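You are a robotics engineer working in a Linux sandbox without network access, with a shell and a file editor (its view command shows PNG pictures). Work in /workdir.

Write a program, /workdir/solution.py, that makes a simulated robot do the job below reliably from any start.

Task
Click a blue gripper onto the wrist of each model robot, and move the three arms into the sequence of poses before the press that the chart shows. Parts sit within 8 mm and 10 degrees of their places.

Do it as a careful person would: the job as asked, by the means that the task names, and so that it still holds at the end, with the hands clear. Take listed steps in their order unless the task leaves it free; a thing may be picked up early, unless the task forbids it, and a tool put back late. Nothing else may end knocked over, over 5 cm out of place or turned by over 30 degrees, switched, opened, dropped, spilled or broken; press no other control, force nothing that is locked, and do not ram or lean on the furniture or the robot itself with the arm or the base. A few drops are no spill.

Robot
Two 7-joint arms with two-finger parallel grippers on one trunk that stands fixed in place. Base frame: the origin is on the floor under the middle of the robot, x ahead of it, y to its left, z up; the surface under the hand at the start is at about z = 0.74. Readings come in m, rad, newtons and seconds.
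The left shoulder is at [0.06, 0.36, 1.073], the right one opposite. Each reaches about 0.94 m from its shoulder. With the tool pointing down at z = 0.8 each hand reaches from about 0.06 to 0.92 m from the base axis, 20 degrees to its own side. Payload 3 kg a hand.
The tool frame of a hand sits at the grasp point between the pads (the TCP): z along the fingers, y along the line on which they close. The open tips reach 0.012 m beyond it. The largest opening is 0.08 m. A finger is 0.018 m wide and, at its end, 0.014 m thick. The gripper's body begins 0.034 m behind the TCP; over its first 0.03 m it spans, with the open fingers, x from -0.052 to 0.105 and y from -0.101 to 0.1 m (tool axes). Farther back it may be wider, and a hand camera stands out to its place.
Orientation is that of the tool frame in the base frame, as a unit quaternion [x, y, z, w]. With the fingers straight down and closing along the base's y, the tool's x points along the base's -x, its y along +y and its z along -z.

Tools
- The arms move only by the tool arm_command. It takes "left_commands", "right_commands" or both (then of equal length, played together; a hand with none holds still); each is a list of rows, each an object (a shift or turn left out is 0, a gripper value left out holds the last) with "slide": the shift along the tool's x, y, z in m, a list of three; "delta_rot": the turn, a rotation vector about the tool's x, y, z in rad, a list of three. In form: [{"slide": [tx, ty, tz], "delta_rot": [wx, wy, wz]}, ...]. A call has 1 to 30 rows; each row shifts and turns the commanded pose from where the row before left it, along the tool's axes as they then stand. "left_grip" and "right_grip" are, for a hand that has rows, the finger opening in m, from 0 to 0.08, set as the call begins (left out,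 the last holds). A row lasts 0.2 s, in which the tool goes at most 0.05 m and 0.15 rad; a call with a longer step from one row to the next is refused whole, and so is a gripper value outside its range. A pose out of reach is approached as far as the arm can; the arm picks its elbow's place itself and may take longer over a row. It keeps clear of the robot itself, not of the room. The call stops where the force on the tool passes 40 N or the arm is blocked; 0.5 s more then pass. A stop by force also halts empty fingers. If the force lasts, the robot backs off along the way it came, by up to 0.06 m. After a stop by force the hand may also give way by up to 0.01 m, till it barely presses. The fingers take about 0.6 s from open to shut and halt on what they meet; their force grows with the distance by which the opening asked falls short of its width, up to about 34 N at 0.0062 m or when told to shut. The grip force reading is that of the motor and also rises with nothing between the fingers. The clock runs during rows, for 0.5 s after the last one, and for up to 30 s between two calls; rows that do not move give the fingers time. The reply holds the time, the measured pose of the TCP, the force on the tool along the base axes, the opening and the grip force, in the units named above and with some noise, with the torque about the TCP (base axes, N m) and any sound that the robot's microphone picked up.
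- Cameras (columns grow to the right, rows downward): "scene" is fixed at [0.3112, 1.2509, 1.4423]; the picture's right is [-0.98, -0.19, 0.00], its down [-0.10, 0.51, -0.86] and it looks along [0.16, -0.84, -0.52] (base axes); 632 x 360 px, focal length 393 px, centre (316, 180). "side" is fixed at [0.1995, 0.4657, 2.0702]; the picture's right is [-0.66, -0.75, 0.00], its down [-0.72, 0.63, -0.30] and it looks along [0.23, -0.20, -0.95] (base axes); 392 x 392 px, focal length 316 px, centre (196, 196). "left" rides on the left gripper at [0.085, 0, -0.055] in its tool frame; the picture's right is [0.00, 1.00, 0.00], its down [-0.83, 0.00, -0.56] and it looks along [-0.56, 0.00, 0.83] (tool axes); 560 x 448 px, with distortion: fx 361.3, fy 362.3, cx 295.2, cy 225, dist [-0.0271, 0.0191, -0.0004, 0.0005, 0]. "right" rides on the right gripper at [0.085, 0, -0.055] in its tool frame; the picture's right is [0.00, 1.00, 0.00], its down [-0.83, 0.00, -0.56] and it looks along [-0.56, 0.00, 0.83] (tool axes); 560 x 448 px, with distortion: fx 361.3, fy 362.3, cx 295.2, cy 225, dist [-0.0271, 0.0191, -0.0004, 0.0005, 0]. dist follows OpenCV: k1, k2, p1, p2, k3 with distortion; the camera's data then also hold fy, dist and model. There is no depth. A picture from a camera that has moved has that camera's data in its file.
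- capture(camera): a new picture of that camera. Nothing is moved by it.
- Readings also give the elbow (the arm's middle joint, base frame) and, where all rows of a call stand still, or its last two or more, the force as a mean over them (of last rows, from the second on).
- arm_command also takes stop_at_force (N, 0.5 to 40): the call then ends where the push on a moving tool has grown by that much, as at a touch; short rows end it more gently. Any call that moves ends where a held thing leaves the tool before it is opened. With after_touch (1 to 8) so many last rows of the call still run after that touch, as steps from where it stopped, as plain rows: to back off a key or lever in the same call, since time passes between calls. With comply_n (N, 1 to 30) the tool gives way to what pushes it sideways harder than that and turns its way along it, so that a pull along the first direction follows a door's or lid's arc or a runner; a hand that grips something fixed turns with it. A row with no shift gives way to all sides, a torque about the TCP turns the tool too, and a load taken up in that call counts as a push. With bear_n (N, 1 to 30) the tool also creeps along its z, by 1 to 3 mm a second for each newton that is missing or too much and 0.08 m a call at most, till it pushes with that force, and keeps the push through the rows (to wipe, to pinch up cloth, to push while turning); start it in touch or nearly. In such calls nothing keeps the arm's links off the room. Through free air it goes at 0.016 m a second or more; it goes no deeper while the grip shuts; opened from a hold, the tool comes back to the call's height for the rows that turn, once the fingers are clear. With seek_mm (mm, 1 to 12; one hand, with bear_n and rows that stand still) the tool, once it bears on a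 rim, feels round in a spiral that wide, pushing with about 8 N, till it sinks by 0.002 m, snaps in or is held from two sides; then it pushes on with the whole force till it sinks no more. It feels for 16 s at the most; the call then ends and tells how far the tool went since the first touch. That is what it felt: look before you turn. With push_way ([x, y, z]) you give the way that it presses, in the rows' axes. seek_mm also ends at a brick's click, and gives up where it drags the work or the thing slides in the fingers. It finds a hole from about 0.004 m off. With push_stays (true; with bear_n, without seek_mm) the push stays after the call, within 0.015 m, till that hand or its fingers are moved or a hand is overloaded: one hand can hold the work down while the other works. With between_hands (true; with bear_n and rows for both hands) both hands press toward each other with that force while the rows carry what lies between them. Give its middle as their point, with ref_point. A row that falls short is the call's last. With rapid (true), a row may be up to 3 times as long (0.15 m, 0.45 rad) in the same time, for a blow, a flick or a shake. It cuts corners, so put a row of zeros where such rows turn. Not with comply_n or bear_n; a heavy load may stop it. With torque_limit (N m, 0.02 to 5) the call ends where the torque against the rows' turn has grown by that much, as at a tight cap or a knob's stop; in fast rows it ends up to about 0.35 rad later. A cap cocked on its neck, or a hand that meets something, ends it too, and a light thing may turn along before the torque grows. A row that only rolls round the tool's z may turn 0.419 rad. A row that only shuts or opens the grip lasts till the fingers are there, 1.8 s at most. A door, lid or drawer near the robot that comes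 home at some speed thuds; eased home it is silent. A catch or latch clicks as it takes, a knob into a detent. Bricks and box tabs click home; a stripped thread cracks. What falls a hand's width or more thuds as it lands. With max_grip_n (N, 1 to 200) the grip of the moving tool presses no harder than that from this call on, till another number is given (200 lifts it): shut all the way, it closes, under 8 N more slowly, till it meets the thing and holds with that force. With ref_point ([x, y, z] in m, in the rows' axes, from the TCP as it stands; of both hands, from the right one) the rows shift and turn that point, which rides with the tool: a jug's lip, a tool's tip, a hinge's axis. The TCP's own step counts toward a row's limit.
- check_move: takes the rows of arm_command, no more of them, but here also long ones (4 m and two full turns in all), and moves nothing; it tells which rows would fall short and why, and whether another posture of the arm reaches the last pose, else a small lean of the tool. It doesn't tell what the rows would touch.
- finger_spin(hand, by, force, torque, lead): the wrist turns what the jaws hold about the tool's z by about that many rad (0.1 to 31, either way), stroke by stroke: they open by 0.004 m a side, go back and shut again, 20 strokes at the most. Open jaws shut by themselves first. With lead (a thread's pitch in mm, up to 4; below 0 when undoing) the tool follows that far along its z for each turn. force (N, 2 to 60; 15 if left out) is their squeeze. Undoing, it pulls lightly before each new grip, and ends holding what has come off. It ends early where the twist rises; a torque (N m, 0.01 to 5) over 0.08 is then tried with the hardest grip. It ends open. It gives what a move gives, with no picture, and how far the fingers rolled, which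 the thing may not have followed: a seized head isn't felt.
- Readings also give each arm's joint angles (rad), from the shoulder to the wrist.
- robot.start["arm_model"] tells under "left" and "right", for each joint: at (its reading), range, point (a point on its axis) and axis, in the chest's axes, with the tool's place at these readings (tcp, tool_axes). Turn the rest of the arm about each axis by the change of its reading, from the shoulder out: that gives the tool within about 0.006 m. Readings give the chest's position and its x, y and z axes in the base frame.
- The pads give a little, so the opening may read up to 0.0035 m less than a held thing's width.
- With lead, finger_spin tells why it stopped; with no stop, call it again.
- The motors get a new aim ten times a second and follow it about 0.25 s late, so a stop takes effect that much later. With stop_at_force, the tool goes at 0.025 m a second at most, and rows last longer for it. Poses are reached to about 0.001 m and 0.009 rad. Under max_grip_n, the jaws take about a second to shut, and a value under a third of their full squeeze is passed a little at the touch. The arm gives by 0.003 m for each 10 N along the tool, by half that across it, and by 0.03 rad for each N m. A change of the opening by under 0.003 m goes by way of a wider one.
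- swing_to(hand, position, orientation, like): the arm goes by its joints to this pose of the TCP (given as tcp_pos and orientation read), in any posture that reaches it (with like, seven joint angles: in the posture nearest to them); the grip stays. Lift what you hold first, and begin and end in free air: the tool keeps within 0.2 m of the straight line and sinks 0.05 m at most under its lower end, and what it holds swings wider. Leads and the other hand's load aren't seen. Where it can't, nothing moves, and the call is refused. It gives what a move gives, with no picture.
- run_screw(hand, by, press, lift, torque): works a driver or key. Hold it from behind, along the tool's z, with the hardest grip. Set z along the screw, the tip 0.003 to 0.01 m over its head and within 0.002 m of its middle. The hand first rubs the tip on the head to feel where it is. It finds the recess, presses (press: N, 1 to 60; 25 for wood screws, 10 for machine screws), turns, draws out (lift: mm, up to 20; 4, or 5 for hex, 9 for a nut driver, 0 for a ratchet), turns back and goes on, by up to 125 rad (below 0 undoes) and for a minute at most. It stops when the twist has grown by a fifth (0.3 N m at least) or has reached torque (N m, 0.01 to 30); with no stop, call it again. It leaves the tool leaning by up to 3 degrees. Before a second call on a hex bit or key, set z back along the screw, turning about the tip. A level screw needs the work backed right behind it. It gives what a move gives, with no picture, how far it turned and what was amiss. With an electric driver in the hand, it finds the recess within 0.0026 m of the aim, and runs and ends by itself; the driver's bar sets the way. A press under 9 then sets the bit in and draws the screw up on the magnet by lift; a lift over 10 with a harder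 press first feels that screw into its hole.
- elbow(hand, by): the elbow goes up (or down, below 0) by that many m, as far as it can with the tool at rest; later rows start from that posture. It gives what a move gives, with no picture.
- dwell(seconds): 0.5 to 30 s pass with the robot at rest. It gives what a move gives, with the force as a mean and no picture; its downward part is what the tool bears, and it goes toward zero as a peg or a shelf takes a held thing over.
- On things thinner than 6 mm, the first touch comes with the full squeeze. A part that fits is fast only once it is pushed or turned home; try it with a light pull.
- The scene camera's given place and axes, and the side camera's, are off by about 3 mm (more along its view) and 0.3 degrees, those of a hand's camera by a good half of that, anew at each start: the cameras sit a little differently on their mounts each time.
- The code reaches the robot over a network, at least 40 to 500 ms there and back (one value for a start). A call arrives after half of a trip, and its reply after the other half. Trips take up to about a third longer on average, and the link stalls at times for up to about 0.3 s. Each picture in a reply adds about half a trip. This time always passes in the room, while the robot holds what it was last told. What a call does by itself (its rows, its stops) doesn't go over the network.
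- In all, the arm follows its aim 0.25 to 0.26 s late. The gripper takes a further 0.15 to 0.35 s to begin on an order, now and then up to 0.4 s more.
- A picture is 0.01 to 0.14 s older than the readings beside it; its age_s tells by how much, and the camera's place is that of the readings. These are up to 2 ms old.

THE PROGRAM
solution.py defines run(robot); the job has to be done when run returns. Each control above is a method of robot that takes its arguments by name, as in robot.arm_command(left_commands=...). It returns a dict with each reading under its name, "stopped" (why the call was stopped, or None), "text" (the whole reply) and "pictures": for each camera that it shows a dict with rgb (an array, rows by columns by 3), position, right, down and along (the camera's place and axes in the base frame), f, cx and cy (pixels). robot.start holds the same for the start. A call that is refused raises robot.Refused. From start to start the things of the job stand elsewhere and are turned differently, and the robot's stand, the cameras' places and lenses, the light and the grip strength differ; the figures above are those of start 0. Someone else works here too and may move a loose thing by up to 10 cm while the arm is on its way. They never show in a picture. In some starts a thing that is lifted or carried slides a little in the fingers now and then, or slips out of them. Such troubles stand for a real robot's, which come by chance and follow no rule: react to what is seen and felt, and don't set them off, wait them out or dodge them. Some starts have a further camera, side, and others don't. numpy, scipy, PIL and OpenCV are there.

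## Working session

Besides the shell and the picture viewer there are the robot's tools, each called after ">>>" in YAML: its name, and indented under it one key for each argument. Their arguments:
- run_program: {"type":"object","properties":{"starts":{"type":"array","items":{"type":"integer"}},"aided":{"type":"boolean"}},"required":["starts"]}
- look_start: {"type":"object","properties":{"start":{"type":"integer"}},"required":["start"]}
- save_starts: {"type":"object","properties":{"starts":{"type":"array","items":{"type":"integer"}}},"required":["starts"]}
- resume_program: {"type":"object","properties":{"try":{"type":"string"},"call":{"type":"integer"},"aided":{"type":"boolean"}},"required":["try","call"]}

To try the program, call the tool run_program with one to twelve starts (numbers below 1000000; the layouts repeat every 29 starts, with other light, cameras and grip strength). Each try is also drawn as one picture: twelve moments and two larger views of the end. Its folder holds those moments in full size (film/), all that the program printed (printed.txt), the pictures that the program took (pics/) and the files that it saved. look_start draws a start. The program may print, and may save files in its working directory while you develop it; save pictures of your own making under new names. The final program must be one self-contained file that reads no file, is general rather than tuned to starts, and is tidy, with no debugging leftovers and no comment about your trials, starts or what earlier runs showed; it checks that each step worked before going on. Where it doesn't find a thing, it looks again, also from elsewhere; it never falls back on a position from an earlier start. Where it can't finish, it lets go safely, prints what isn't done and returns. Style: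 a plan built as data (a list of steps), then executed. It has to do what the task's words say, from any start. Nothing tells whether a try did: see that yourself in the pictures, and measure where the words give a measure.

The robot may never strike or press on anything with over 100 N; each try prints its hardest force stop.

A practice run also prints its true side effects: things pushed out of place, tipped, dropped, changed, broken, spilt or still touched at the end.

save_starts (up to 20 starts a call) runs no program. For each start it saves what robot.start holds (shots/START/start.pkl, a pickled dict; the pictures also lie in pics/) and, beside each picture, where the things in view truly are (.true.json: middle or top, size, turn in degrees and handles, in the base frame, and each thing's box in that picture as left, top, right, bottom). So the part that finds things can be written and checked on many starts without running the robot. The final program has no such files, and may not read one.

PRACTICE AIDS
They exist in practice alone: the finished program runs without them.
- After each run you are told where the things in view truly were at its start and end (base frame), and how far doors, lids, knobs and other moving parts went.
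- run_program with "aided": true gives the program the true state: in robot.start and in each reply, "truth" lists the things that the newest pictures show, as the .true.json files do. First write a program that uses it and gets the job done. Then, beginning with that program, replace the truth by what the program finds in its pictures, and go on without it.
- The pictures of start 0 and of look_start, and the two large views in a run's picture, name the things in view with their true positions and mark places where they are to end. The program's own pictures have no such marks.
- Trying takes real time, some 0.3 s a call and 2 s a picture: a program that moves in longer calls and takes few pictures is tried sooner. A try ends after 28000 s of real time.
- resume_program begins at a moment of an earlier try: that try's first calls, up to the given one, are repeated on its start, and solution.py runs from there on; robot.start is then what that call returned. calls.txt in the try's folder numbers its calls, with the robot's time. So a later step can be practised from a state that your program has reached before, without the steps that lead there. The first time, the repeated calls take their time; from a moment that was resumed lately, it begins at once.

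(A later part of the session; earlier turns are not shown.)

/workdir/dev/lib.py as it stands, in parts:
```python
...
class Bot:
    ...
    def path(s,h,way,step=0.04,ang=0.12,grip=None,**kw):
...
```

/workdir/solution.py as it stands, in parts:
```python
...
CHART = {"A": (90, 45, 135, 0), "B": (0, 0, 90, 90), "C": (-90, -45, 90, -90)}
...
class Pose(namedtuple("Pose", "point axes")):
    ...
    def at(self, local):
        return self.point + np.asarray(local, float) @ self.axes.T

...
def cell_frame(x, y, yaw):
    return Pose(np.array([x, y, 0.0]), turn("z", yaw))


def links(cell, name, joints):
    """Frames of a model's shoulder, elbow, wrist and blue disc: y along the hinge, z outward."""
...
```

View /workdir/v/ends.png

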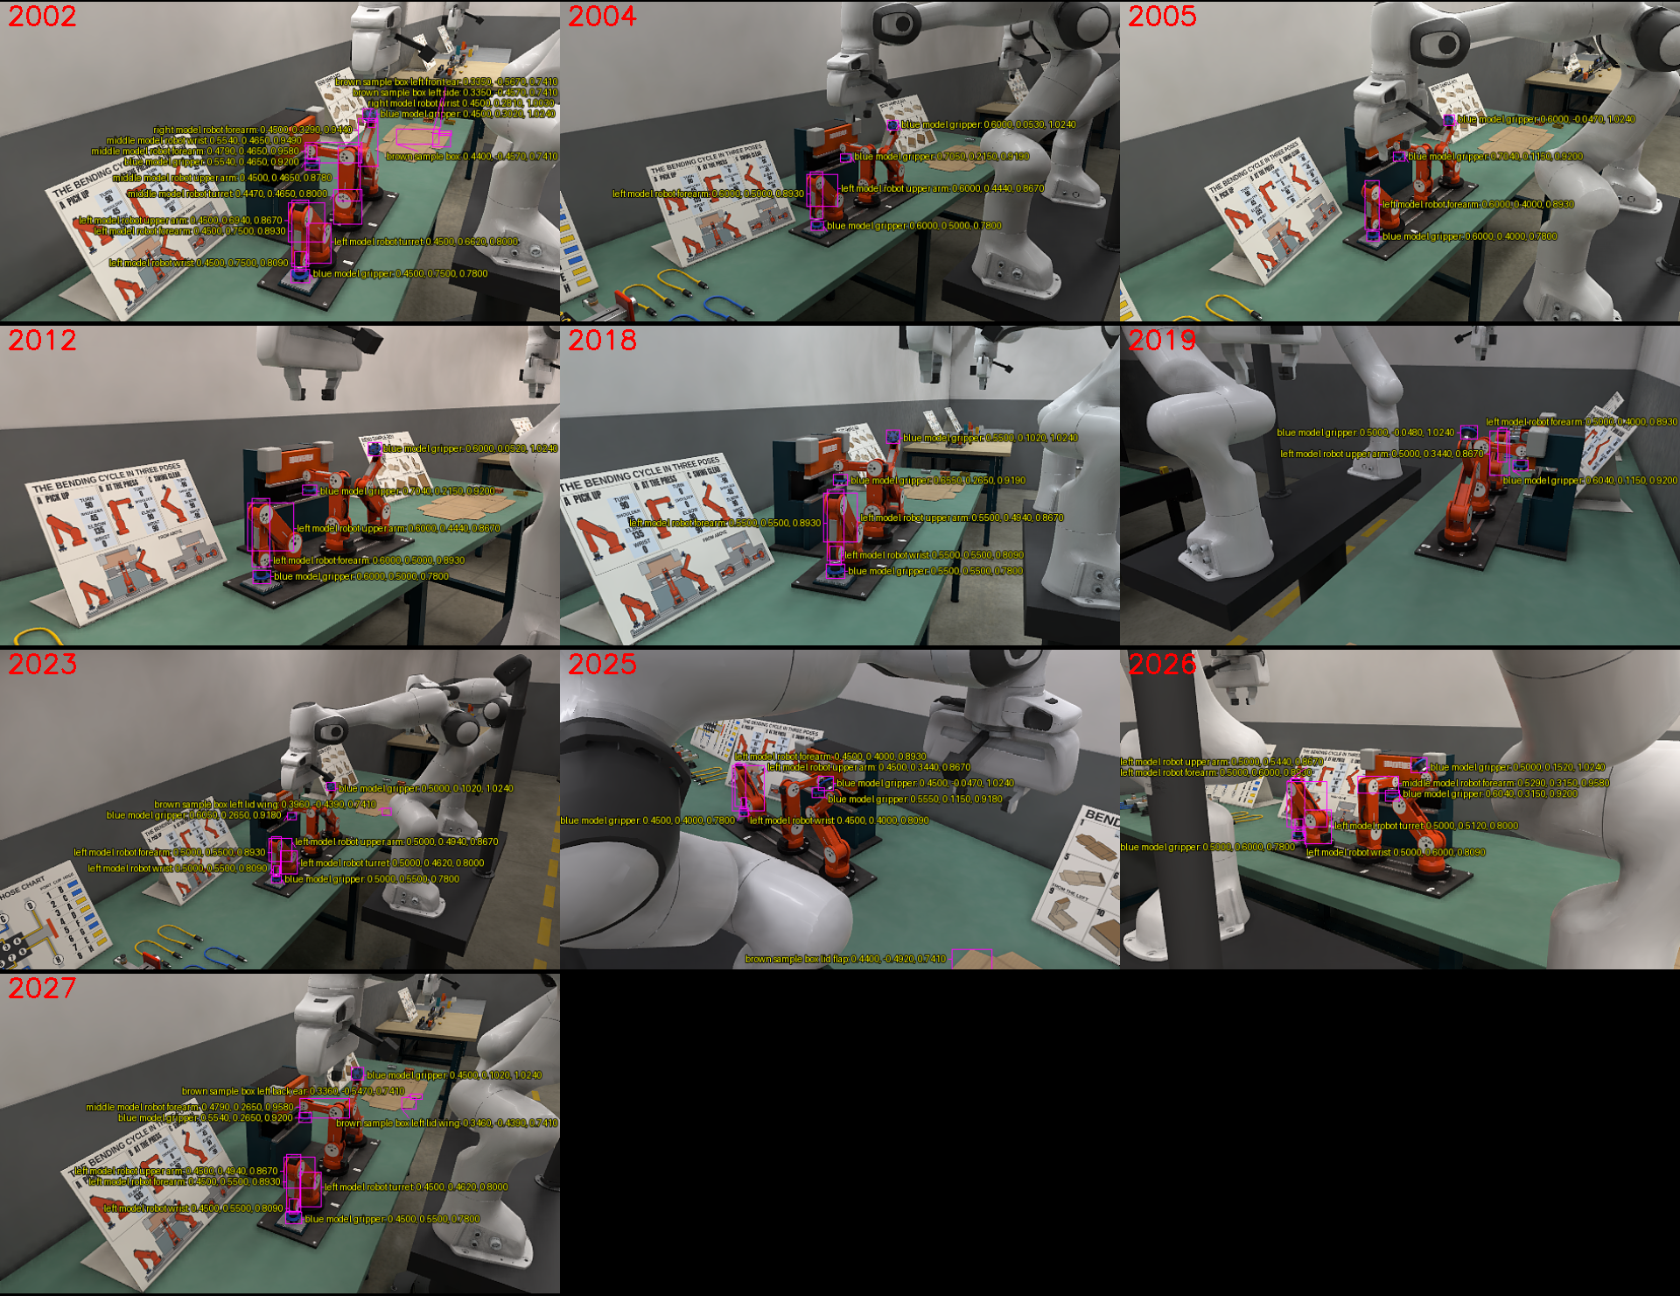

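>>> run_program:
  starts: [2001,2007,2009,2017,2020,2021,2022,2024,2029,2015]

```text
start 2001: the program ran to its end; ended at 906 s after 489 calls; force stops 0; side effects: none; picture: runs/025_start2001/film.png
truly, at the start (base frame, m): blue model gripper middle [0.298, -0.175, 0.753], turned 158.0 degrees; blue model gripper middle [0.435, -0.143, 0.753], turned 18.0 degrees; blue model gripper middle [0.602, -0.107, 0.753], turned 20.0 degrees; middle model robot wrist middle [0.47, 0.215, 0.932], turned to -90.0 degrees (shut -90.0, open 90.0); right model robot wrist middle [0.47, 0.015, 0.932], turned to -90.0 degrees (shut -90.0, open 90.0); left model robot wrist middle [0.47, 0.415, 0.932], turned to -90.0 degrees (shut -90.0, open 90.0); middle model robot forearm middle [0.395, 0.215, 0.923], turned to 135.0 degrees (shut 45.0, open 135.0); right model robot forearm middle [0.395, 0.015, 0.923], turned to 135.0 degrees (shut 45.0, open 135.0); middle model robot upper arm middle [0.421, 0.215, 0.867], turned to -45.0 degrees (shut -45.0, open 45.0); right model robot upper arm middle [0.421, 0.015, 0.867], turned to -45.0 degrees (shut -45.0, open 45.0); left model robot forearm middle [0.395, 0.415, 0.923], turned to 135.0 degrees (shut 45.0, open 135.0); brown sample box lid flap middle [0.44, -0.392, 0.741], turned to 0.0 degrees (shut 90.0, open 0.0); left model robot upper arm middle [0.421, 0.415, 0.867], turned to -45.0 degrees (shut -45.0, open 45.0); middle model robot turret middle [0.447, 0.215, 0.8], turned to -0.0 degrees (shut -90.0, open 90.0); brown sample box lid middle [0.44, -0.492, 0.741], turned to 0.0 degrees (shut 90.0, open 0.0); right model robot turret middle [0.447, 0.015, 0.8], turned to -0.0 degrees (shut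 -90.0, open 90.0)
truly, at the end (base frame, m): blue model gripper middle [0.554, 0.215, 0.919], turned 9.0 degrees; blue model gripper middle [0.45, 0.5, 0.78], turned -107.0 degrees; blue model gripper middle [0.45, 0.052, 1.024], turned -24.0 degrees; left model robot forearm middle [0.45, 0.5, 0.893], turned to 135.0 degrees (shut 45.0, open 135.0); left model robot upper arm middle [0.45, 0.444, 0.867], turned to 44.9 degrees (shut -45.0, open 45.0); left model robot wrist middle [0.45, 0.5, 0.809], turned to 0.0 degrees (shut -90.0, open 90.0); brown sample box left lid wing middle [0.346, -0.489, 0.741], turned to 0.0 degrees (shut 90.0, open 0.0); left model robot turret middle [0.45, 0.412, 0.8], turned to 90.0 degrees (shut -90.0, open 90.0); brown sample box lid middle [0.44, -0.492, 0.741], turned to 0.0 degrees (shut 90.0, open 0.0); brown sample box left back ear middle [0.336, -0.597, 0.741], turned to 0.0 degrees (shut 90.0, open 0.0)
truly, parts that move: middle model robot wrist turns from -90 (shut) to 90 (open) degrees: -90 at the start, -90 to 90 on the way, 90 at the end; right model robot wrist turns from -90 (shut) to 90 (open) degrees: -90 at the start, -90 to -89.9 on the way, -90 at the end; left model robot wrist turns from -90 (shut) to 90 (open) degrees: -90 at the start, -90 to 1 on the way, 0 at the end; middle model robot forearm turns from 45 (shut) to 135 (open) degrees: 135 at the start, 45.2 to 135 on the way, 90.4 at the end; right model robot forearm turns from 45 (shut) to 135 (open) degrees: 135 at the start, 89.7 to 135 on the way, 89.9 at the end; middle model robot upper arm turns from -45 (shut) to 45 (open) degrees: -45 at the start, -45 to -0.2 on the way, -0.2 at the end; right model robot upper arm turns from -45 (shut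) to 45 (open) degrees: -45 at the start, -45 to -44.6 on the way, -44.7 at the end; left model robot forearm turns from 45 (shut) to 135 (open) degrees: 135 at the start, 135 to 135 on the way, 135 at the end
Gripper for A: the left hand did not arrive (stopped in row 20 (left hand): the held thing left the tool; the commanded pose is now the measured one).
Gripper for B: the left hand did not arrive (stopped in row 15 (left hand): the held thing left the tool; the commanded pose is now the measured one).
All three models carry a blue gripper and stand as the chart shows.

start 2007: the program ran to its end; ended at 764 s after 433 calls; force stops 0; side effects: none; picture: runs/025_start2007/film.png
truly, at the start (base frame, m): blue model gripper middle [0.765, -0.073, 0.753], turned -122.0 degrees; blue model gripper middle [0.696, -0.221, 0.753], turned 157.0 degrees; blue model gripper middle [0.437, -0.169, 0.753], turned -56.0 degrees; middle model robot wrist middle [0.52, 0.165, 0.932], turned to -90.0 degrees (shut -90.0, open 90.0); middle model robot forearm middle [0.445, 0.165, 0.923], turned to 135.0 degrees (shut 45.0, open 135.0); left model robot wrist middle [0.52, 0.365, 0.932], turned to -90.0 degrees (shut -90.0, open 90.0); middle model robot upper arm middle [0.471, 0.165, 0.867], turned to -45.0 degrees (shut -45.0, open 45.0); left model robot forearm middle [0.445, 0.365, 0.923], turned to 135.0 degrees (shut 45.0, open 135.0); right model robot wrist middle [0.52, -0.035, 0.932], turned to -90.0 degrees (shut -90.0, open 90.0); left model robot upper arm middle [0.471, 0.365, 0.867], turned to -45.0 degrees (shut -45.0, open 45.0); right model robot forearm middle [0.445, -0.035, 0.923], turned to 135.0 degrees (shut 45.0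, open 135.0); middle model robot turret middle [0.497, 0.165, 0.8], turned to -0.0 degrees (shut -90.0, open 90.0); right model robot upper arm middle [0.471, -0.035, 0.867], turned to -45.0 degrees (shut -45.0, open 45.0); left model robot turret middle [0.497, 0.365, 0.8], turned to -0.0 degrees (shut -90.0, open 90.0); right model robot turret middle [0.497, -0.035, 0.8], turned to -0.0 degrees (shut -90.0, open 90.0)
truly, at the end (base frame, m): blue model gripper middle [0.604, 0.165, 0.92], turned -57.0 degrees; blue model gripper middle [0.5, 0.003, 1.024], turned 59.0 degrees; blue model gripper middle [0.5, 0.45, 0.78], turned -49.0 degrees; left model robot forearm middle [0.5, 0.45, 0.893], turned to 135.0 degrees (shut 45.0, open 135.0); left model robot upper arm middle [0.5, 0.394, 0.867], turned to 45.0 degrees (shut -45.0, open 45.0); left model robot wrist middle [0.5, 0.45, 0.809], turned to 0.1 degrees (shut -90.0, open 90.0); brown sample box left lid wing middle [0.396, -0.539, 0.741], turned to 0.0 degrees (shut 90.0, open 0.0)
truly, parts that move: middle model robot wrist turns from -90 (shut) to 90 (open) degrees: -90 at the start, -90 to 90 on the way, 90 at the end; middle model robot forearm turns from 45 (shut) to 135 (open) degrees: 135 at the start, 45.4 to 135 on the way, 90.3 at the end; left model robot wrist turns from -90 (shut) to 90 (open) degrees: -90 at the start, -90 to 0.3 on the way, 0.1 at the end; middle model robot upper arm turns from -45 (shut) to 45 (open) degrees: -45 at the start, -45 to -0.3 on the way, -0.3 at the end; left model robot forearm turns from 45 (shut) to 135 (open) degrees: 135 at the start, 134.9 to 135 on the way, 135 at the end; right model robot wrist turns from -90 (shut) to 90 (open) degrees: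 -90 at the start, -90 to -89 on the way, -90 at the end; left model robot upper arm turns from -45 (shut) to 45 (open) degrees: -45 at the start, -45 to 45 on the way, 45 at the end; right model robot forearm turns from 45 (shut) to 135 (open) degrees: 135 at the start, 89.9 to 135 on the way, 89.9 at the end
All three models carry a blue gripper and stand as the chart shows.

start 2009: the program ran to its end; ended at 810 s after 487 calls; force stops 0; side effects: none; picture: runs/025_start2009/film.png
truly, at the start (base frame, m): blue model gripper middle [0.418, 0.051, 0.753], turned -26.0 degrees; blue model gripper middle [0.43, -0.216, 0.753], turned -118.0 degrees; blue model gripper middle [0.563, -0.132, 0.753], turned -120.0 degrees; middle model robot wrist middle [0.57, 0.215, 0.932], turned to -90.0 degrees (shut -90.0, open 90.0); middle model robot forearm middle [0.495, 0.215, 0.923], turned to 135.0 degrees (shut 45.0, open 135.0); left model robot wrist middle [0.57, 0.415, 0.932], turned to -90.0 degrees (shut -90.0, open 90.0); left model robot forearm middle [0.495, 0.415, 0.923], turned to 135.0 degrees (shut 45.0, open 135.0); right model robot wrist middle [0.57, 0.015, 0.932], turned to -90.0 degrees (shut -90.0, open 90.0); middle model robot upper arm middle [0.521, 0.215, 0.867], turned to -45.0 degrees (shut -45.0, open 45.0); right model robot forearm middle [0.495, 0.015, 0.923], turned to 135.0 degrees (shut 45.0, open 135.0); left model robot upper arm middle [0.521, 0.415, 0.867], turned to -45.0 degrees (shut -45.0, open 45.0); right model robot upper arm middle [0.521, 0.015, 0.867], turned to -45.0 degrees (shut -45.0, open 45.0); middle model robot turret middle [0.547, 0.215, 0.8], turned to -0.0 degrees (shut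 -90.0, open 90.0)
truly, at the end (base frame, m): blue model gripper middle [0.55, 0.052, 1.024], turned -123.0 degrees; blue model gripper middle [0.654, 0.215, 0.92], turned -75.0 degrees; blue model gripper middle [0.55, 0.5, 0.78], turned 31.0 degrees; left model robot forearm middle [0.55, 0.5, 0.893], turned to 135.0 degrees (shut 45.0, open 135.0); left model robot upper arm middle [0.55, 0.444, 0.867], turned to 45.0 degrees (shut -45.0, open 45.0); left model robot wrist middle [0.55, 0.5, 0.809], turned to 0.0 degrees (shut -90.0, open 90.0); brown sample box left lid wing middle [0.446, -0.489, 0.741], turned to 0.0 degrees (shut 90.0, open 0.0)
truly, parts that move: middle model robot wrist turns from -90 (shut) to 90 (open) degrees: -90 at the start, -90 to 90 on the way, 90 at the end; middle model robot forearm turns from 45 (shut) to 135 (open) degrees: 135 at the start, 45.3 to 135 on the way, 90.3 at the end; left model robot wrist turns from -90 (shut) to 90 (open) degrees: -90 at the start, -90 to 0.4 on the way, 0 at the end; left model robot forearm turns from 45 (shut) to 135 (open) degrees: 135 at the start, 134.8 to 135 on the way, 135 at the end; right model robot wrist turns from -90 (shut) to 90 (open) degrees: -90 at the start, -90 to -89.6 on the way, -89.9 at the end; middle model robot upper arm turns from -45 (shut) to 45 (open) degrees: -45 at the start, -45 to -0.4 on the way, -0.4 at the end; right model robot forearm turns from 45 (shut) to 135 (open) degrees: 135 at the start, 90.2 to 135 on the way, 90.2 at the end; left model robot upper arm turns from -45 (shut) to 45 (open) degrees: -45 at the start, -45 to 45 on the way, 45 at the end
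Gripper for B: the left hand did not arrive (stopped in row 8 (left hand): the held thing left the tool; the commanded pose is now the measured one).
Gripper for C: the gripper is no longer where it was seen.
All three models carry a blue gripper and stand as the chart shows.

start 2017: the program ran to its end; ended at 855 s after 420 calls; force stops 0; side effects: none; picture: runs/025_start2017/film.png
truly, at the start (base frame, m): blue model gripper middle [0.588, -0.146, 0.753], turned -52.0 degrees; blue model gripper middle [0.393, -0.076, 0.753], turned -81.0 degrees; blue model gripper middle [0.509, -0.199, 0.753], turned 159.0 degrees; middle model robot wrist middle [0.57, 0.215, 0.932], turned to -90.0 degrees (shut -90.0, open 90.0); middle model robot forearm middle [0.495, 0.215, 0.923], turned to 135.0 degrees (shut 45.0, open 135.0); middle model robot upper arm middle [0.521, 0.215, 0.867], turned to -45.0 degrees (shut -45.0, open 45.0); right model robot wrist middle [0.57, 0.015, 0.932], turned to -90.0 degrees (shut -90.0, open 90.0); right model robot forearm middle [0.495, 0.015, 0.923], turned to 135.0 degrees (shut 45.0, open 135.0); left model robot wrist middle [0.57, 0.415, 0.932], turned to -90.0 degrees (shut -90.0, open 90.0); left model robot forearm middle [0.495, 0.415, 0.923], turned to 135.0 degrees (shut 45.0, open 135.0); right model robot upper arm middle [0.521, 0.015, 0.867], turned to -45.0 degrees (shut -45.0, open 45.0); left model robot upper arm middle [0.521, 0.415, 0.867], turned to -45.0 degrees (shut -45.0, open 45.0); middle model robot turret middle [0.547, 0.215, 0.8], turned to -0.0 degrees (shut -90.0, open 90.0); right model robot turret middle [0.547, 0.015, 0.8], turned to -0.0 degrees (shut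 -90.0, open 90.0); left model robot turret middle [0.547, 0.415, 0.8], turned to -0.0 degrees (shut -90.0, open 90.0)
truly, at the end (base frame, m): blue model gripper middle [0.654, 0.216, 0.92], turned -172.0 degrees; blue model gripper middle [0.55, 0.5, 0.78], turned -10.0 degrees; blue model gripper middle [0.55, 0.052, 1.024], turned 63.0 degrees; left model robot forearm middle [0.55, 0.5, 0.893], turned to 135.0 degrees (shut 45.0, open 135.0); left model robot upper arm middle [0.55, 0.444, 0.867], turned to 45.0 degrees (shut -45.0, open 45.0); left model robot wrist middle [0.55, 0.5, 0.809], turned to 0.0 degrees (shut -90.0, open 90.0); brown sample box left lid wing middle [0.446, -0.489, 0.741], turned to 0.0 degrees (shut 90.0, open 0.0)
truly, parts that move: middle model robot wrist turns from -90 (shut) to 90 (open) degrees: -90 at the start, -90 to 90 on the way, 90 at the end; middle model robot forearm turns from 45 (shut) to 135 (open) degrees: 135 at the start, 45.3 to 135 on the way, 90.3 at the end; middle model robot upper arm turns from -45 (shut) to 45 (open) degrees: -45 at the start, -45 to -0.4 on the way, -0.4 at the end; right model robot wrist turns from -90 (shut) to 90 (open) degrees: -90 at the start, -90 to -89.8 on the way, -90 at the end; right model robot forearm turns from 45 (shut) to 135 (open) degrees: 135 at the start, 90.3 to 135 on the way, 90.3 at the end; left model robot wrist turns from -90 (shut) to 90 (open) degrees: -90 at the start, -90 to 0.3 on the way, 0 at the end; left model robot forearm turns from 45 (shut) to 135 (open) degrees: 135 at the start, 134.6 to 135 on the way, 135 at the end; right model robot upper arm turns from -45 (shut) to 45 (open) degrees: -45 at the start, -45 to -44.6 on the way, -45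 at the end
All three models carry a blue gripper and stand as the chart shows.

start 2020: the program ran to its end; ended at 797 s after 437 calls; force stops 0; side effects: none; picture: runs/025_start2020/film.png
truly, at the start (base frame, m): blue model gripper middle [0.367, -0.234, 0.753], turned 95.0 degrees; blue model gripper middle [0.303, -0.124, 0.753], turned 137.0 degrees; blue model gripper middle [0.494, -0.229, 0.753], turned -68.0 degrees; right model robot forearm middle [0.395, -0.035, 0.923], turned to 135.0 degrees (shut 45.0, open 135.0); right model robot wrist middle [0.47, -0.035, 0.932], turned to -90.0 degrees (shut -90.0, open 90.0); middle model robot forearm middle [0.395, 0.165, 0.923], turned to 135.0 degrees (shut 45.0, open 135.0); middle model robot wrist middle [0.47, 0.165, 0.932], turned to -90.0 degrees (shut -90.0, open 90.0); right model robot upper arm middle [0.421, -0.035, 0.867], turned to -45.0 degrees (shut -45.0, open 45.0); middle model robot upper arm middle [0.421, 0.165, 0.867], turned to -45.0 degrees (shut -45.0, open 45.0); right model robot turret middle [0.447, -0.035, 0.8], turned to -0.0 degrees (shut -90.0, open 90.0); middle model robot turret middle [0.447, 0.165, 0.8], turned to -0.0 degrees (shut -90.0, open 90.0); left model robot forearm middle [0.395, 0.365, 0.923], turned to 135.0 degrees (shut 45.0, open 135.0); brown sample box lid flap middle [0.44, -0.442, 0.741], turned to 0.0 degrees (shut 90.0, open 0.0); left model robot wrist middle [0.47, 0.365, 0.932], turned to -90.0 degrees (shut -90.0, open 90.0); left model robot upper arm middle [0.421, 0.365, 0.867], turned to -45.0 degrees (shut -45.0, open 45.0); brown sample box right lid wing middle [0.534, -0.539, 0.741], turned to 0.0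 degrees (shut 90.0, open 0.0)
truly, at the end (base frame, m): blue model gripper middle [0.45, 0.002, 1.024], turned 3.0 degrees; blue model gripper middle [0.45, 0.45, 0.78], turned 131.0 degrees; blue model gripper middle [0.554, 0.166, 0.92], turned -157.0 degrees; left model robot forearm middle [0.45, 0.45, 0.893], turned to 135.0 degrees (shut 45.0, open 135.0); left model robot upper arm middle [0.45, 0.394, 0.867], turned to 44.9 degrees (shut -45.0, open 45.0); left model robot wrist middle [0.45, 0.45, 0.809], turned to 0.0 degrees (shut -90.0, open 90.0); brown sample box left lid wing middle [0.346, -0.539, 0.741], turned to 0.0 degrees (shut 90.0, open 0.0)
truly, parts that move: right model robot forearm turns from 45 (shut) to 135 (open) degrees: 135 at the start, 90.2 to 135 on the way, 90.2 at the end; right model robot wrist turns from -90 (shut) to 90 (open) degrees: -90 at the start, -90 to -89.8 on the way, -90 at the end; middle model robot forearm turns from 45 (shut) to 135 (open) degrees: 135 at the start, 45.4 to 135 on the way, 90.4 at the end; middle model robot wrist turns from -90 (shut) to 90 (open) degrees: -90 at the start, -90 to 90 on the way, 90 at the end; right model robot upper arm turns from -45 (shut) to 45 (open) degrees: -45 at the start, -45 to -44.8 on the way, -45 at the end; middle model robot upper arm turns from -45 (shut) to 45 (open) degrees: -45 at the start, -45 to -0.4 on the way, -0.4 at the end; right model robot turret turns from -90 (shut) to 90 (open) degrees: -0 at the start, -90 to -0 on the way, -90 at the end; middle model robot turret turns from -90 (shut) to 90 (open) degrees: -0 at the start, -0.6 to 0.5 on the way, 0.2 at the end
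All three models carry a blue gripper and stand as the chart shows.

start 2021: the program ran to its end; ended at 803 s after 466 calls; force stops 0; side effects: none; picture: runs/025_start2021/film.png
truly, at the start (base frame, m): blue model gripper middle [0.63, -0.162, 0.753], turned -74.0 degrees; blue model gripper middle [0.393, -0.222, 0.753], turned 20.0 degrees; blue model gripper middle [0.35, -0.082, 0.753], turned 122.0 degrees; middle model robot wrist middle [0.52, 0.115, 0.932], turned to -90.0 degrees (shut -90.0, open 90.0); left model robot wrist middle [0.52, 0.315, 0.932], turned to -90.0 degrees (shut -90.0, open 90.0); middle model robot forearm middle [0.445, 0.115, 0.923], turned to 135.0 degrees (shut 45.0, open 135.0); left model robot forearm middle [0.445, 0.315, 0.923], turned to 135.0 degrees (shut 45.0, open 135.0); middle model robot upper arm middle [0.471, 0.115, 0.867], turned to -45.0 degrees (shut -45.0, open 45.0); right model robot wrist middle [0.52, -0.085, 0.932], turned to -90.0 degrees (shut -90.0, open 90.0); left model robot upper arm middle [0.471, 0.315, 0.867], turned to -45.0 degrees (shut -45.0, open 45.0); right model robot forearm middle [0.445, -0.085, 0.923], turned to 135.0 degrees (shut 45.0, open 135.0); middle model robot turret middle [0.497, 0.115, 0.8], turned to -0.0 degrees (shut -90.0, open 90.0); left model robot turret middle [0.497, 0.315, 0.8], turned to -0.0 degrees (shut -90.0, open 90.0); right model robot upper arm middle [0.471, -0.085, 0.867], turned to -45.0 degrees (shut -45.0, open 45.0)
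truly, at the end (base frame, m): blue model gripper middle [0.5, -0.048, 1.024], turned -179.0 degrees; blue model gripper middle [0.501, 0.4, 0.78], turned -109.0 degrees; blue model gripper middle [0.604, 0.115, 0.92], turned 135.0 degrees; left model robot forearm middle [0.501, 0.4, 0.893], turned to 135.0 degrees (shut 45.0, open 135.0); left model robot upper arm middle [0.5, 0.344, 0.867], turned to 44.8 degrees (shut -45.0, open 45.0); brown sample box left lid wing middle [0.396, -0.589, 0.741], turned to 0.0 degrees (shut 90.0, open 0.0)
truly, parts that move: middle model robot wrist turns from -90 (shut) to 90 (open) degrees: -90 at the start, -90 to 90 on the way, 90 at the end; left model robot wrist turns from -90 (shut) to 90 (open) degrees: -90 at the start, -90 to 0.3 on the way, 0 at the end; middle model robot forearm turns from 45 (shut) to 135 (open) degrees: 135 at the start, 45 to 135 on the way, 90.4 at the end; left model robot forearm turns from 45 (shut) to 135 (open) degrees: 135 at the start, 135 to 135 on the way, 135 at the end; middle model robot upper arm turns from -45 (shut) to 45 (open) degrees: -45 at the start, -45 to -0.3 on the way, -0.3 at the end; right model robot wrist turns from -90 (shut) to 90 (open) degrees: -90 at the start, -90 to -89.6 on the way, -90 at the end; left model robot upper arm turns from -45 (shut) to 45 (open) degrees: -45 at the start, -45 to 44.8 on the way, 44.8 at the end; right model robot forearm turns from 45 (shut) to 135 (open) degrees: 135 at the start, 90.3 to 135 on the way, 90.3 at the end
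Gripper for B: the gripper is no longer where it was seen.
All three models carry a blue gripper and stand as the chart shows.

start 2022: the program ran to its end; ended at 754 s after 442 calls; force stops 0; side effects: none; picture: runs/025_start2022/film.png
truly, at the start (base frame, m): blue model gripper middle [0.454, -0.217, 0.753], turned 155.0 degrees; blue model gripper middle [0.458, -0.101, 0.753], turned 62.0 degrees; blue model gripper middle [0.681, -0.181, 0.753], turned -35.0 degrees; middle model robot wrist middle [0.52, 0.215, 0.932], turned to -90.0 degrees (shut -90.0, open 90.0); right model robot wrist middle [0.52, 0.015, 0.932], turned to -90.0 degrees (shut -90.0, open 90.0); right model robot forearm middle [0.445, 0.015, 0.923], turned to 135.0 degrees (shut 45.0, open 135.0); middle model robot forearm middle [0.445, 0.215, 0.923], turned to 135.0 degrees (shut 45.0, open 135.0); right model robot upper arm middle [0.471, 0.015, 0.867], turned to -45.0 degrees (shut -45.0, open 45.0); middle model robot upper arm middle [0.471, 0.215, 0.867], turned to -45.0 degrees (shut -45.0, open 45.0); left model robot wrist middle [0.52, 0.415, 0.932], turned to -90.0 degrees (shut -90.0, open 90.0); middle model robot turret middle [0.497, 0.215, 0.8], turned to -0.0 degrees (shut -90.0, open 90.0); right model robot turret middle [0.497, 0.015, 0.8], turned to -0.0 degrees (shut -90.0, open 90.0); brown sample box lid flap middle [0.49, -0.392, 0.741], turned to 0.0 degrees (shut 90.0, open 0.0); left model robot forearm middle [0.445, 0.415, 0.923], turned to 135.0 degrees (shut 45.0, open 135.0)
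truly, at the end (base frame, m): blue model gripper middle [0.5, 0.5, 0.78], turned 113.0 degrees; blue model gripper middle [0.604, 0.215, 0.919], turned 73.0 degrees; blue model gripper middle [0.5, 0.053, 1.024], turned -136.0 degrees; left model robot forearm middle [0.5, 0.5, 0.893], turned to 135.0 degrees (shut 45.0, open 135.0); left model robot upper arm middle [0.5, 0.444, 0.867], turned to 44.9 degrees (shut -45.0, open 45.0); left model robot wrist middle [0.5, 0.5, 0.809], turned to 0.0 degrees (shut -90.0, open 90.0); brown sample box left lid wing middle [0.396, -0.489, 0.741], turned to 0.0 degrees (shut 90.0, open 0.0); brown sample box left back ear middle [0.386, -0.597, 0.741], turned to 0.0 degrees (shut 90.0, open 0.0)
truly, parts that move: middle model robot wrist turns from -90 (shut) to 90 (open) degrees: -90 at the start, -90 to 90 on the way, 90 at the end; right model robot wrist turns from -90 (shut) to 90 (open) degrees: -90 at the start, -90 to -90 on the way, -90 at the end; right model robot forearm turns from 45 (shut) to 135 (open) degrees: 135 at the start, 89.8 to 135 on the way, 89.9 at the end; middle model robot forearm turns from 45 (shut) to 135 (open) degrees: 135 at the start, 45.1 to 135 on the way, 90.4 at the end; right model robot upper arm turns from -45 (shut) to 45 (open) degrees: -45 at the start, -45 to -44.8 on the way, -45 at the end; middle model robot upper arm turns from -45 (shut) to 45 (open) degrees: -45 at the start, -45 to -0.1 on the way, -0.2 at the end; left model robot wrist turns from -90 (shut) to 90 (open) degrees: -90 at the start, -90 to 0.6 on the way, 0 at the end; middle model robot turret turns from -90 (shut) to 90 (open) degrees: -0 at the start, -0.6 to 1.2 on the way, -0.1 at the end
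All three models carry a blue gripper and stand as the chart shows.

start 2024: the program ran to its end; ended at 947 s after 451 calls; force stops 0; side effects: none; picture: runs/025_start2024/film.png
truly, at the start (base frame, m): blue model gripper middle [0.399, -0.181, 0.753], turned 36.0 degrees; blue model gripper middle [0.596, -0.225, 0.753], turned -134.0 degrees; blue model gripper middle [0.465, -0.097, 0.753], turned -128.0 degrees; middle model robot wrist middle [0.57, 0.215, 0.932], turned to -90.0 degrees (shut -90.0, open 90.0); middle model robot forearm middle [0.495, 0.215, 0.923], turned to 135.0 degrees (shut 45.0, open 135.0); right model robot wrist middle [0.57, 0.015, 0.932], turned to -90.0 degrees (shut -90.0, open 90.0); middle model robot upper arm middle [0.521, 0.215, 0.867], turned to -45.0 degrees (shut -45.0, open 45.0); right model robot forearm middle [0.495, 0.015, 0.923], turned to 135.0 degrees (shut 45.0, open 135.0); left model robot wrist middle [0.57, 0.415, 0.932], turned to -90.0 degrees (shut -90.0, open 90.0); left model robot forearm middle [0.495, 0.415, 0.923], turned to 135.0 degrees (shut 45.0, open 135.0); right model robot upper arm middle [0.521, 0.015, 0.867], turned to -45.0 degrees (shut -45.0, open 45.0); middle model robot turret middle [0.547, 0.215, 0.8], turned to -0.0 degrees (shut -90.0, open 90.0); left model robot upper arm middle [0.521, 0.415, 0.867], turned to -45.0 degrees (shut -45.0, open 45.0); right model robot turret middle [0.547, 0.015, 0.8], turned to -0.0 degrees (shut -90.0, open 90.0)
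truly, at the end (base frame, m): blue model gripper middle [0.654, 0.215, 0.92], turned 132.0 degrees; blue model gripper middle [0.55, 0.053, 1.024], turned 145.0 degrees; blue model gripper middle [0.55, 0.5, 0.78], turned 45.0 degrees; left model robot forearm middle [0.55, 0.5, 0.893], turned to 135.0 degrees (shut 45.0, open 135.0); left model robot upper arm middle [0.55, 0.444, 0.867], turned to 44.8 degrees (shut -45.0, open 45.0); left model robot wrist middle [0.55, 0.5, 0.809], turned to 0.1 degrees (shut -90.0, open 90.0); brown sample box left lid wing middle [0.446, -0.489, 0.741], turned to 0.0 degrees (shut 90.0, open 0.0)
truly, parts that move: middle model robot wrist turns from -90 (shut) to 90 (open) degrees: -90 at the start, -90 to 90 on the way, 90 at the end; middle model robot forearm turns from 45 (shut) to 135 (open) degrees: 135 at the start, 45.1 to 135 on the way, 90.3 at the end; right model robot wrist turns from -90 (shut) to 90 (open) degrees: -90 at the start, -90 to -89.6 on the way, -89.9 at the end; middle model robot upper arm turns from -45 (shut) to 45 (open) degrees: -45 at the start, -45 to -0.4 on the way, -0.4 at the end; right model robot forearm turns from 45 (shut) to 135 (open) degrees: 135 at the start, 89.8 to 135 on the way, 89.9 at the end; left model robot wrist turns from -90 (shut) to 90 (open) degrees: -90 at the start, -90 to 0.3 on the way, 0.1 at the end; left model robot forearm turns from 45 (shut) to 135 (open) degrees: 135 at the start, 134.6 to 135 on the way, 135 at the end; right model robot upper arm turns from -45 (shut) to 45 (open) degrees: -45 at the start, -45 to -44.9 on the way, -44.9 at the end
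Gripper for B: the left hand did not arrive (stopped in row 9 (left hand): the held thing left the tool; the commanded pose is now the measured one).
All three models carry a blue gripper and stand as the chart shows.

start 2029: the program ran to its end; ended at 987 s after 467 calls; force stops 0; side effects: none; picture: runs/025_start2029/film.png
truly, at the start (base frame, m): blue model gripper middle [0.318, -0.231, 0.753], turned -73.0 degrees; blue model gripper middle [0.659, -0.226, 0.753], turned -24.0 degrees; blue model gripper middle [0.513, -0.299, 0.753], turned -177.0 degrees; middle model robot forearm middle [0.395, 0.115, 0.923], turned to 135.0 degrees (shut 45.0, open 135.0); right model robot forearm middle [0.395, -0.085, 0.923], turned to 135.0 degrees (shut 45.0, open 135.0); middle model robot wrist middle [0.47, 0.115, 0.932], turned to -90.0 degrees (shut -90.0, open 90.0); right model robot wrist middle [0.47, -0.085, 0.932], turned to -90.0 degrees (shut -90.0, open 90.0); middle model robot upper arm middle [0.421, 0.115, 0.867], turned to -45.0 degrees (shut -45.0, open 45.0); right model robot upper arm middle [0.421, -0.085, 0.867], turned to -45.0 degrees (shut -45.0, open 45.0); left model robot forearm middle [0.395, 0.315, 0.923], turned to 135.0 degrees (shut 45.0, open 135.0); middle model robot turret middle [0.447, 0.115, 0.8], turned to -0.0 degrees (shut -90.0, open 90.0); right model robot turret middle [0.447, -0.085, 0.8], turned to -0.0 degrees (shut -90.0, open 90.0); left model robot wrist middle [0.47, 0.315, 0.932], turned to -90.0 degrees (shut -90.0, open 90.0); left model robot upper arm middle [0.421, 0.315, 0.867], turned to -45.0 degrees (shut -45.0, open 45.0); brown sample box lid flap middle [0.44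, -0.493, 0.741], turned to 0.0 degrees (shut 90.0, open 0.0)
truly, at the end (base frame, m): blue model gripper middle [0.555, 0.114, 0.919], turned -149.0 degrees; blue model gripper middle [0.451, 0.4, 0.78], turned -65.0 degrees; blue model gripper middle [0.45, -0.048, 1.024], turned 94.0 degrees; left model robot forearm middle [0.451, 0.4, 0.893], turned to 135.0 degrees (shut 45.0, open 135.0); left model robot upper arm middle [0.45, 0.344, 0.867], turned to 45.0 degrees (shut -45.0, open 45.0); left model robot wrist middle [0.451, 0.4, 0.809], turned to 0.1 degrees (shut -90.0, open 90.0); brown sample box left lid wing middle [0.346, -0.589, 0.741], turned to 0.0 degrees (shut 90.0, open 0.0); brown sample box lid flap middle [0.44, -0.493, 0.741], turned to 0.0 degrees (shut 90.0, open 0.0)
truly, parts that move: middle model robot forearm turns from 45 (shut) to 135 (open) degrees: 135 at the start, 45.3 to 135 on the way, 90.3 at the end; right model robot forearm turns from 45 (shut) to 135 (open) degrees: 135 at the start, 90.1 to 135 on the way, 90.2 at the end; middle model robot wrist turns from -90 (shut) to 90 (open) degrees: -90 at the start, -90 to 90 on the way, 90 at the end; right model robot wrist turns from -90 (shut) to 90 (open) degrees: -90 at the start, -90 to -89.6 on the way, -90 at the end; middle model robot upper arm turns from -45 (shut) to 45 (open) degrees: -45 at the start, -45 to -0 on the way, 0 at the end; right model robot upper arm turns from -45 (shut) to 45 (open) degrees: -45 at the start, -45 to -44.8 on the way, -45 at the end; left model robot forearm turns from 45 (shut) to 135 (open) degrees: 135 at the start, 135 to 135 on the way, 135 at the end; middle model robot turret turns from -90 (shut) to 90 (open) degrees: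 -0 at the start, -1.2 to 0.4 on the way, -0.3 at the end
All three models carry a blue gripper and stand as the chart shows.

start 2015: the program ran to its end; ended at 911 s after 505 calls; force stops 0; side effects: none; picture: runs/025_start2015/film.png
truly, at the start (base frame, m): blue model gripper middle [0.349, -0.192, 0.753], turned -141.0 degrees; blue model gripper middle [0.323, -0.11, 0.753], turned 35.0 degrees; blue model gripper middle [0.314, -0.291, 0.753], turned 29.0 degrees; right model robot forearm middle [0.395, -0.035, 0.923], turned to 135.0 degrees (shut 45.0, open 135.0); right model robot wrist middle [0.47, -0.035, 0.932], turned to -90.0 degrees (shut -90.0, open 90.0); middle model robot forearm middle [0.395, 0.165, 0.923], turned to 135.0 degrees (shut 45.0, open 135.0); middle model robot wrist middle [0.47, 0.165, 0.932], turned to -90.0 degrees (shut -90.0, open 90.0); right model robot upper arm middle [0.421, -0.035, 0.867], turned to -45.0 degrees (shut -45.0, open 45.0); middle model robot upper arm middle [0.421, 0.165, 0.867], turned to -45.0 degrees (shut -45.0, open 45.0); right model robot turret middle [0.447, -0.035, 0.8], turned to -0.0 degrees (shut -90.0, open 90.0); middle model robot turret middle [0.447, 0.165, 0.8], turned to -0.0 degrees (shut -90.0, open 90.0); left model robot forearm middle [0.395, 0.365, 0.923], turned to 135.0 degrees (shut 45.0, open 135.0); left model robot wrist middle [0.47, 0.365, 0.932], turned to -90.0 degrees (shut -90.0, open 90.0)
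truly, at the end (base frame, m): blue model gripper middle [0.45, 0.45, 0.78], turned 51.0 degrees; blue model gripper middle [0.554, 0.166, 0.919], turned -178.0 degrees; blue model gripper middle [0.45, 0.002, 1.024], turned -51.0 degrees; left model robot forearm middle [0.45, 0.45, 0.893], turned to 135.0 degrees (shut 45.0, open 135.0); left model robot upper arm middle [0.45, 0.394, 0.867], turned to 44.8 degrees (shut -45.0, open 45.0); left model robot wrist middle [0.45, 0.45, 0.809], turned to 0.1 degrees (shut -90.0, open 90.0); brown sample box left lid wing middle [0.346, -0.539, 0.741], turned to 0.0 degrees (shut 90.0, open 0.0)
truly, parts that move: right model robot forearm turns from 45 (shut) to 135 (open) degrees: 135 at the start, 90.2 to 135 on the way, 90.2 at the end; right model robot wrist turns from -90 (shut) to 90 (open) degrees: -90 at the start, -90 to -89.7 on the way, -90 at the end; middle model robot forearm turns from 45 (shut) to 135 (open) degrees: 135 at the start, 45 to 135 on the way, 90.6 at the end; middle model robot wrist turns from -90 (shut) to 90 (open) degrees: -90 at the start, -90 to 90 on the way, 90 at the end; right model robot upper arm turns from -45 (shut) to 45 (open) degrees: -45 at the start, -45 to -44.9 on the way, -45 at the end; middle model robot upper arm turns from -45 (shut) to 45 (open) degrees: -45 at the start, -45 to -0.4 on the way, -0.4 at the end; right model robot turret turns from -90 (shut) to 90 (open) degrees: -0 at the start, -90 to -0 on the way, -90 at the end; middle model robot turret turns from -90 (shut) to 90 (open) degrees: -0 at the start, -0.8 to 0.7 on the way, 0.2 at the end
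All three models carry a blue gripper and stand as the chart shows.
```

```bash
cd /workdir; cmp solution.py runs/025_start2015/solution.py && cmp solution.py runs/024_start2002/solution.py && echo "solution.py is the file that was tried"
echo "slips: $(cat runs/02[45]_*/printed.txt | grep -c 'left the tool') in $(grep -l 'left the tool' runs/02[45]_*/printed.txt | wc -l) tries"
echo "not where seen: $(cat runs/02[45]_*/printed.txt | grep -c 'no longer where') in $(grep -l 'no longer where' runs/02[45]_*/printed.txt | wc -l) tries"
python3 -B - <<'E'
import sys; sys.path.insert(0,'/workdir')
from solution import *
ends={2001:((.45,.215),(.45,.5,.78),(.554,.215,.919),(.45,.052,1.024)),
2007:((.5,.165),(.5,.45,.78),(.604,.165,.92),(.5,.003,1.024)),
2009:((.55,.215),(.55,.5,.78),(.654,.215,.92),(.55,.052,1.024)),
2017:((.55,.215),(.55,.5,.78),(.654,.216,.92),(.55,.052,1.024)),
2020:((.45,.165),(.45,.45,.78),(.554,.166,.92),(.45,.002,1.024)),
2021:((.5,.115),(.501,.4,.78),(.604,.115,.92),(.5,-.048,1.024)),
2022:((.5,.215),(.5,.5,.78),(.604,.215,.919),(.5,.053,1.024)),
2024:((.55,.215),(.55,.5,.78),(.654,.215,.92),(.55,.053,1.024)),
2029:((.45,.115),(.451,.4,.78),(.555,.114,.919),(.45,-.048,1.024)),
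2015:((.45,.165),(.45,.45,.78),(.554,.166,.919),(.45,.002,1.024))}
for s,(b,*g) in ends.items():
    cell=cell_frame(*b,0)
    print(s,[round(1000*float(np.linalg.norm(links(cell,n,CHART[n])[3].at([0,0,-0.0035])-p)),1) for n,p in zip(CHART,g)],'mm from the chart pose')
import glob
ims=[]
for r in sorted(glob.glob('runs/025_*')):
    im=cv2.resize(cv2.imread(sorted(glob.glob(r+'/film/*.png'))[-1]),(520,296)); cv2.putText(im,r[-4:],(8,28),0,1,(0,0,255),2); ims.append(im)
ims+=[np.zeros_like(ims[0])]*2
cv2.imwrite('v/ends2.png',np.vstack([np.hstack(ims[i:i+3]) for i in range(0,12,3)]))
E
```

```text
solution.py is the file that was tried
slips: 4 in 3 tries
not where seen: 4 in 4 tries
2001 [0.2, 1.4, 0.5] mm from the chart pose
2007 [0.2, 1.0, 0.5] mm from the chart pose
2009 [0.2, 1.0, 0.5] mm from the chart pose
2017 [0.2, 1.4, 0.5] mm from the chart pose
2020 [0.2, 1.4, 0.5] mm from the chart pose
2021 [1.0, 1.0, 0.5] mm from the chart pose
2022 [0.2, 1.4, 0.5] mm from the chart pose
2024 [0.2, 1.0, 0.5] mm from the chart pose
2029 [1.0, 1.4, 0.5] mm from the chart pose
2015 [0.2, 1.7, 0.5] mm from the chart pose
```

View /workdir/v/ends2.png

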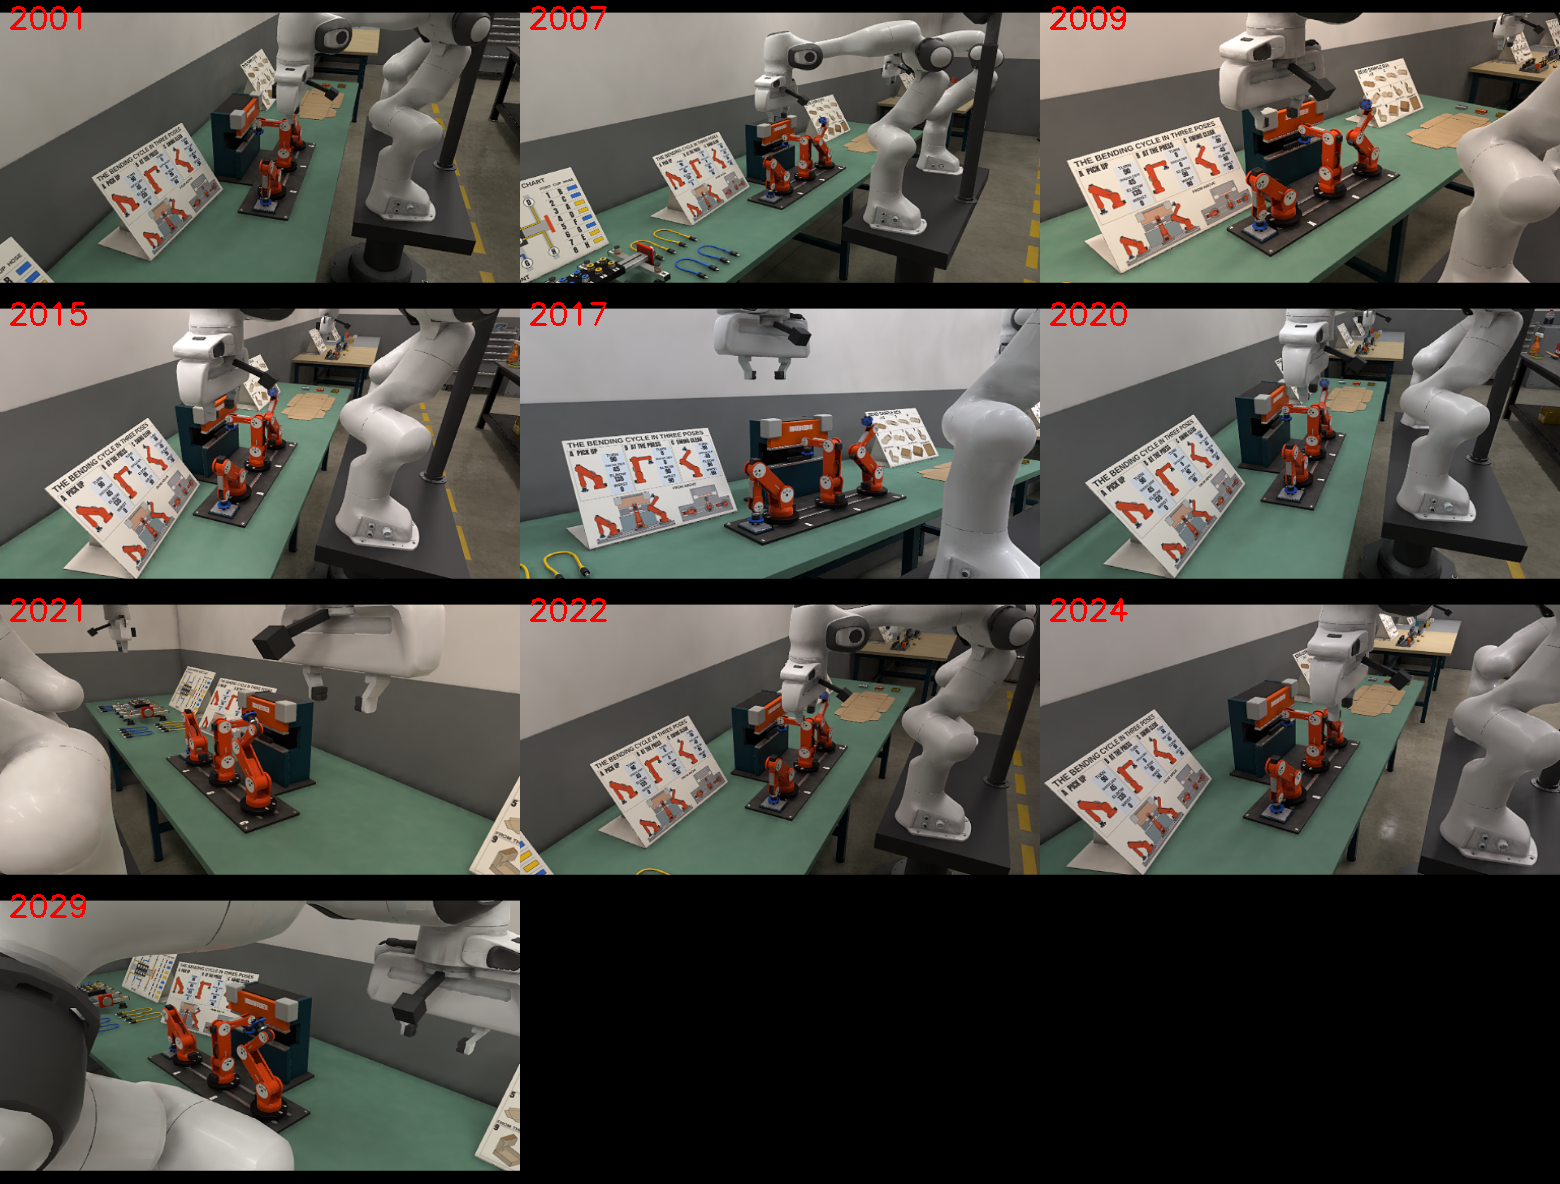

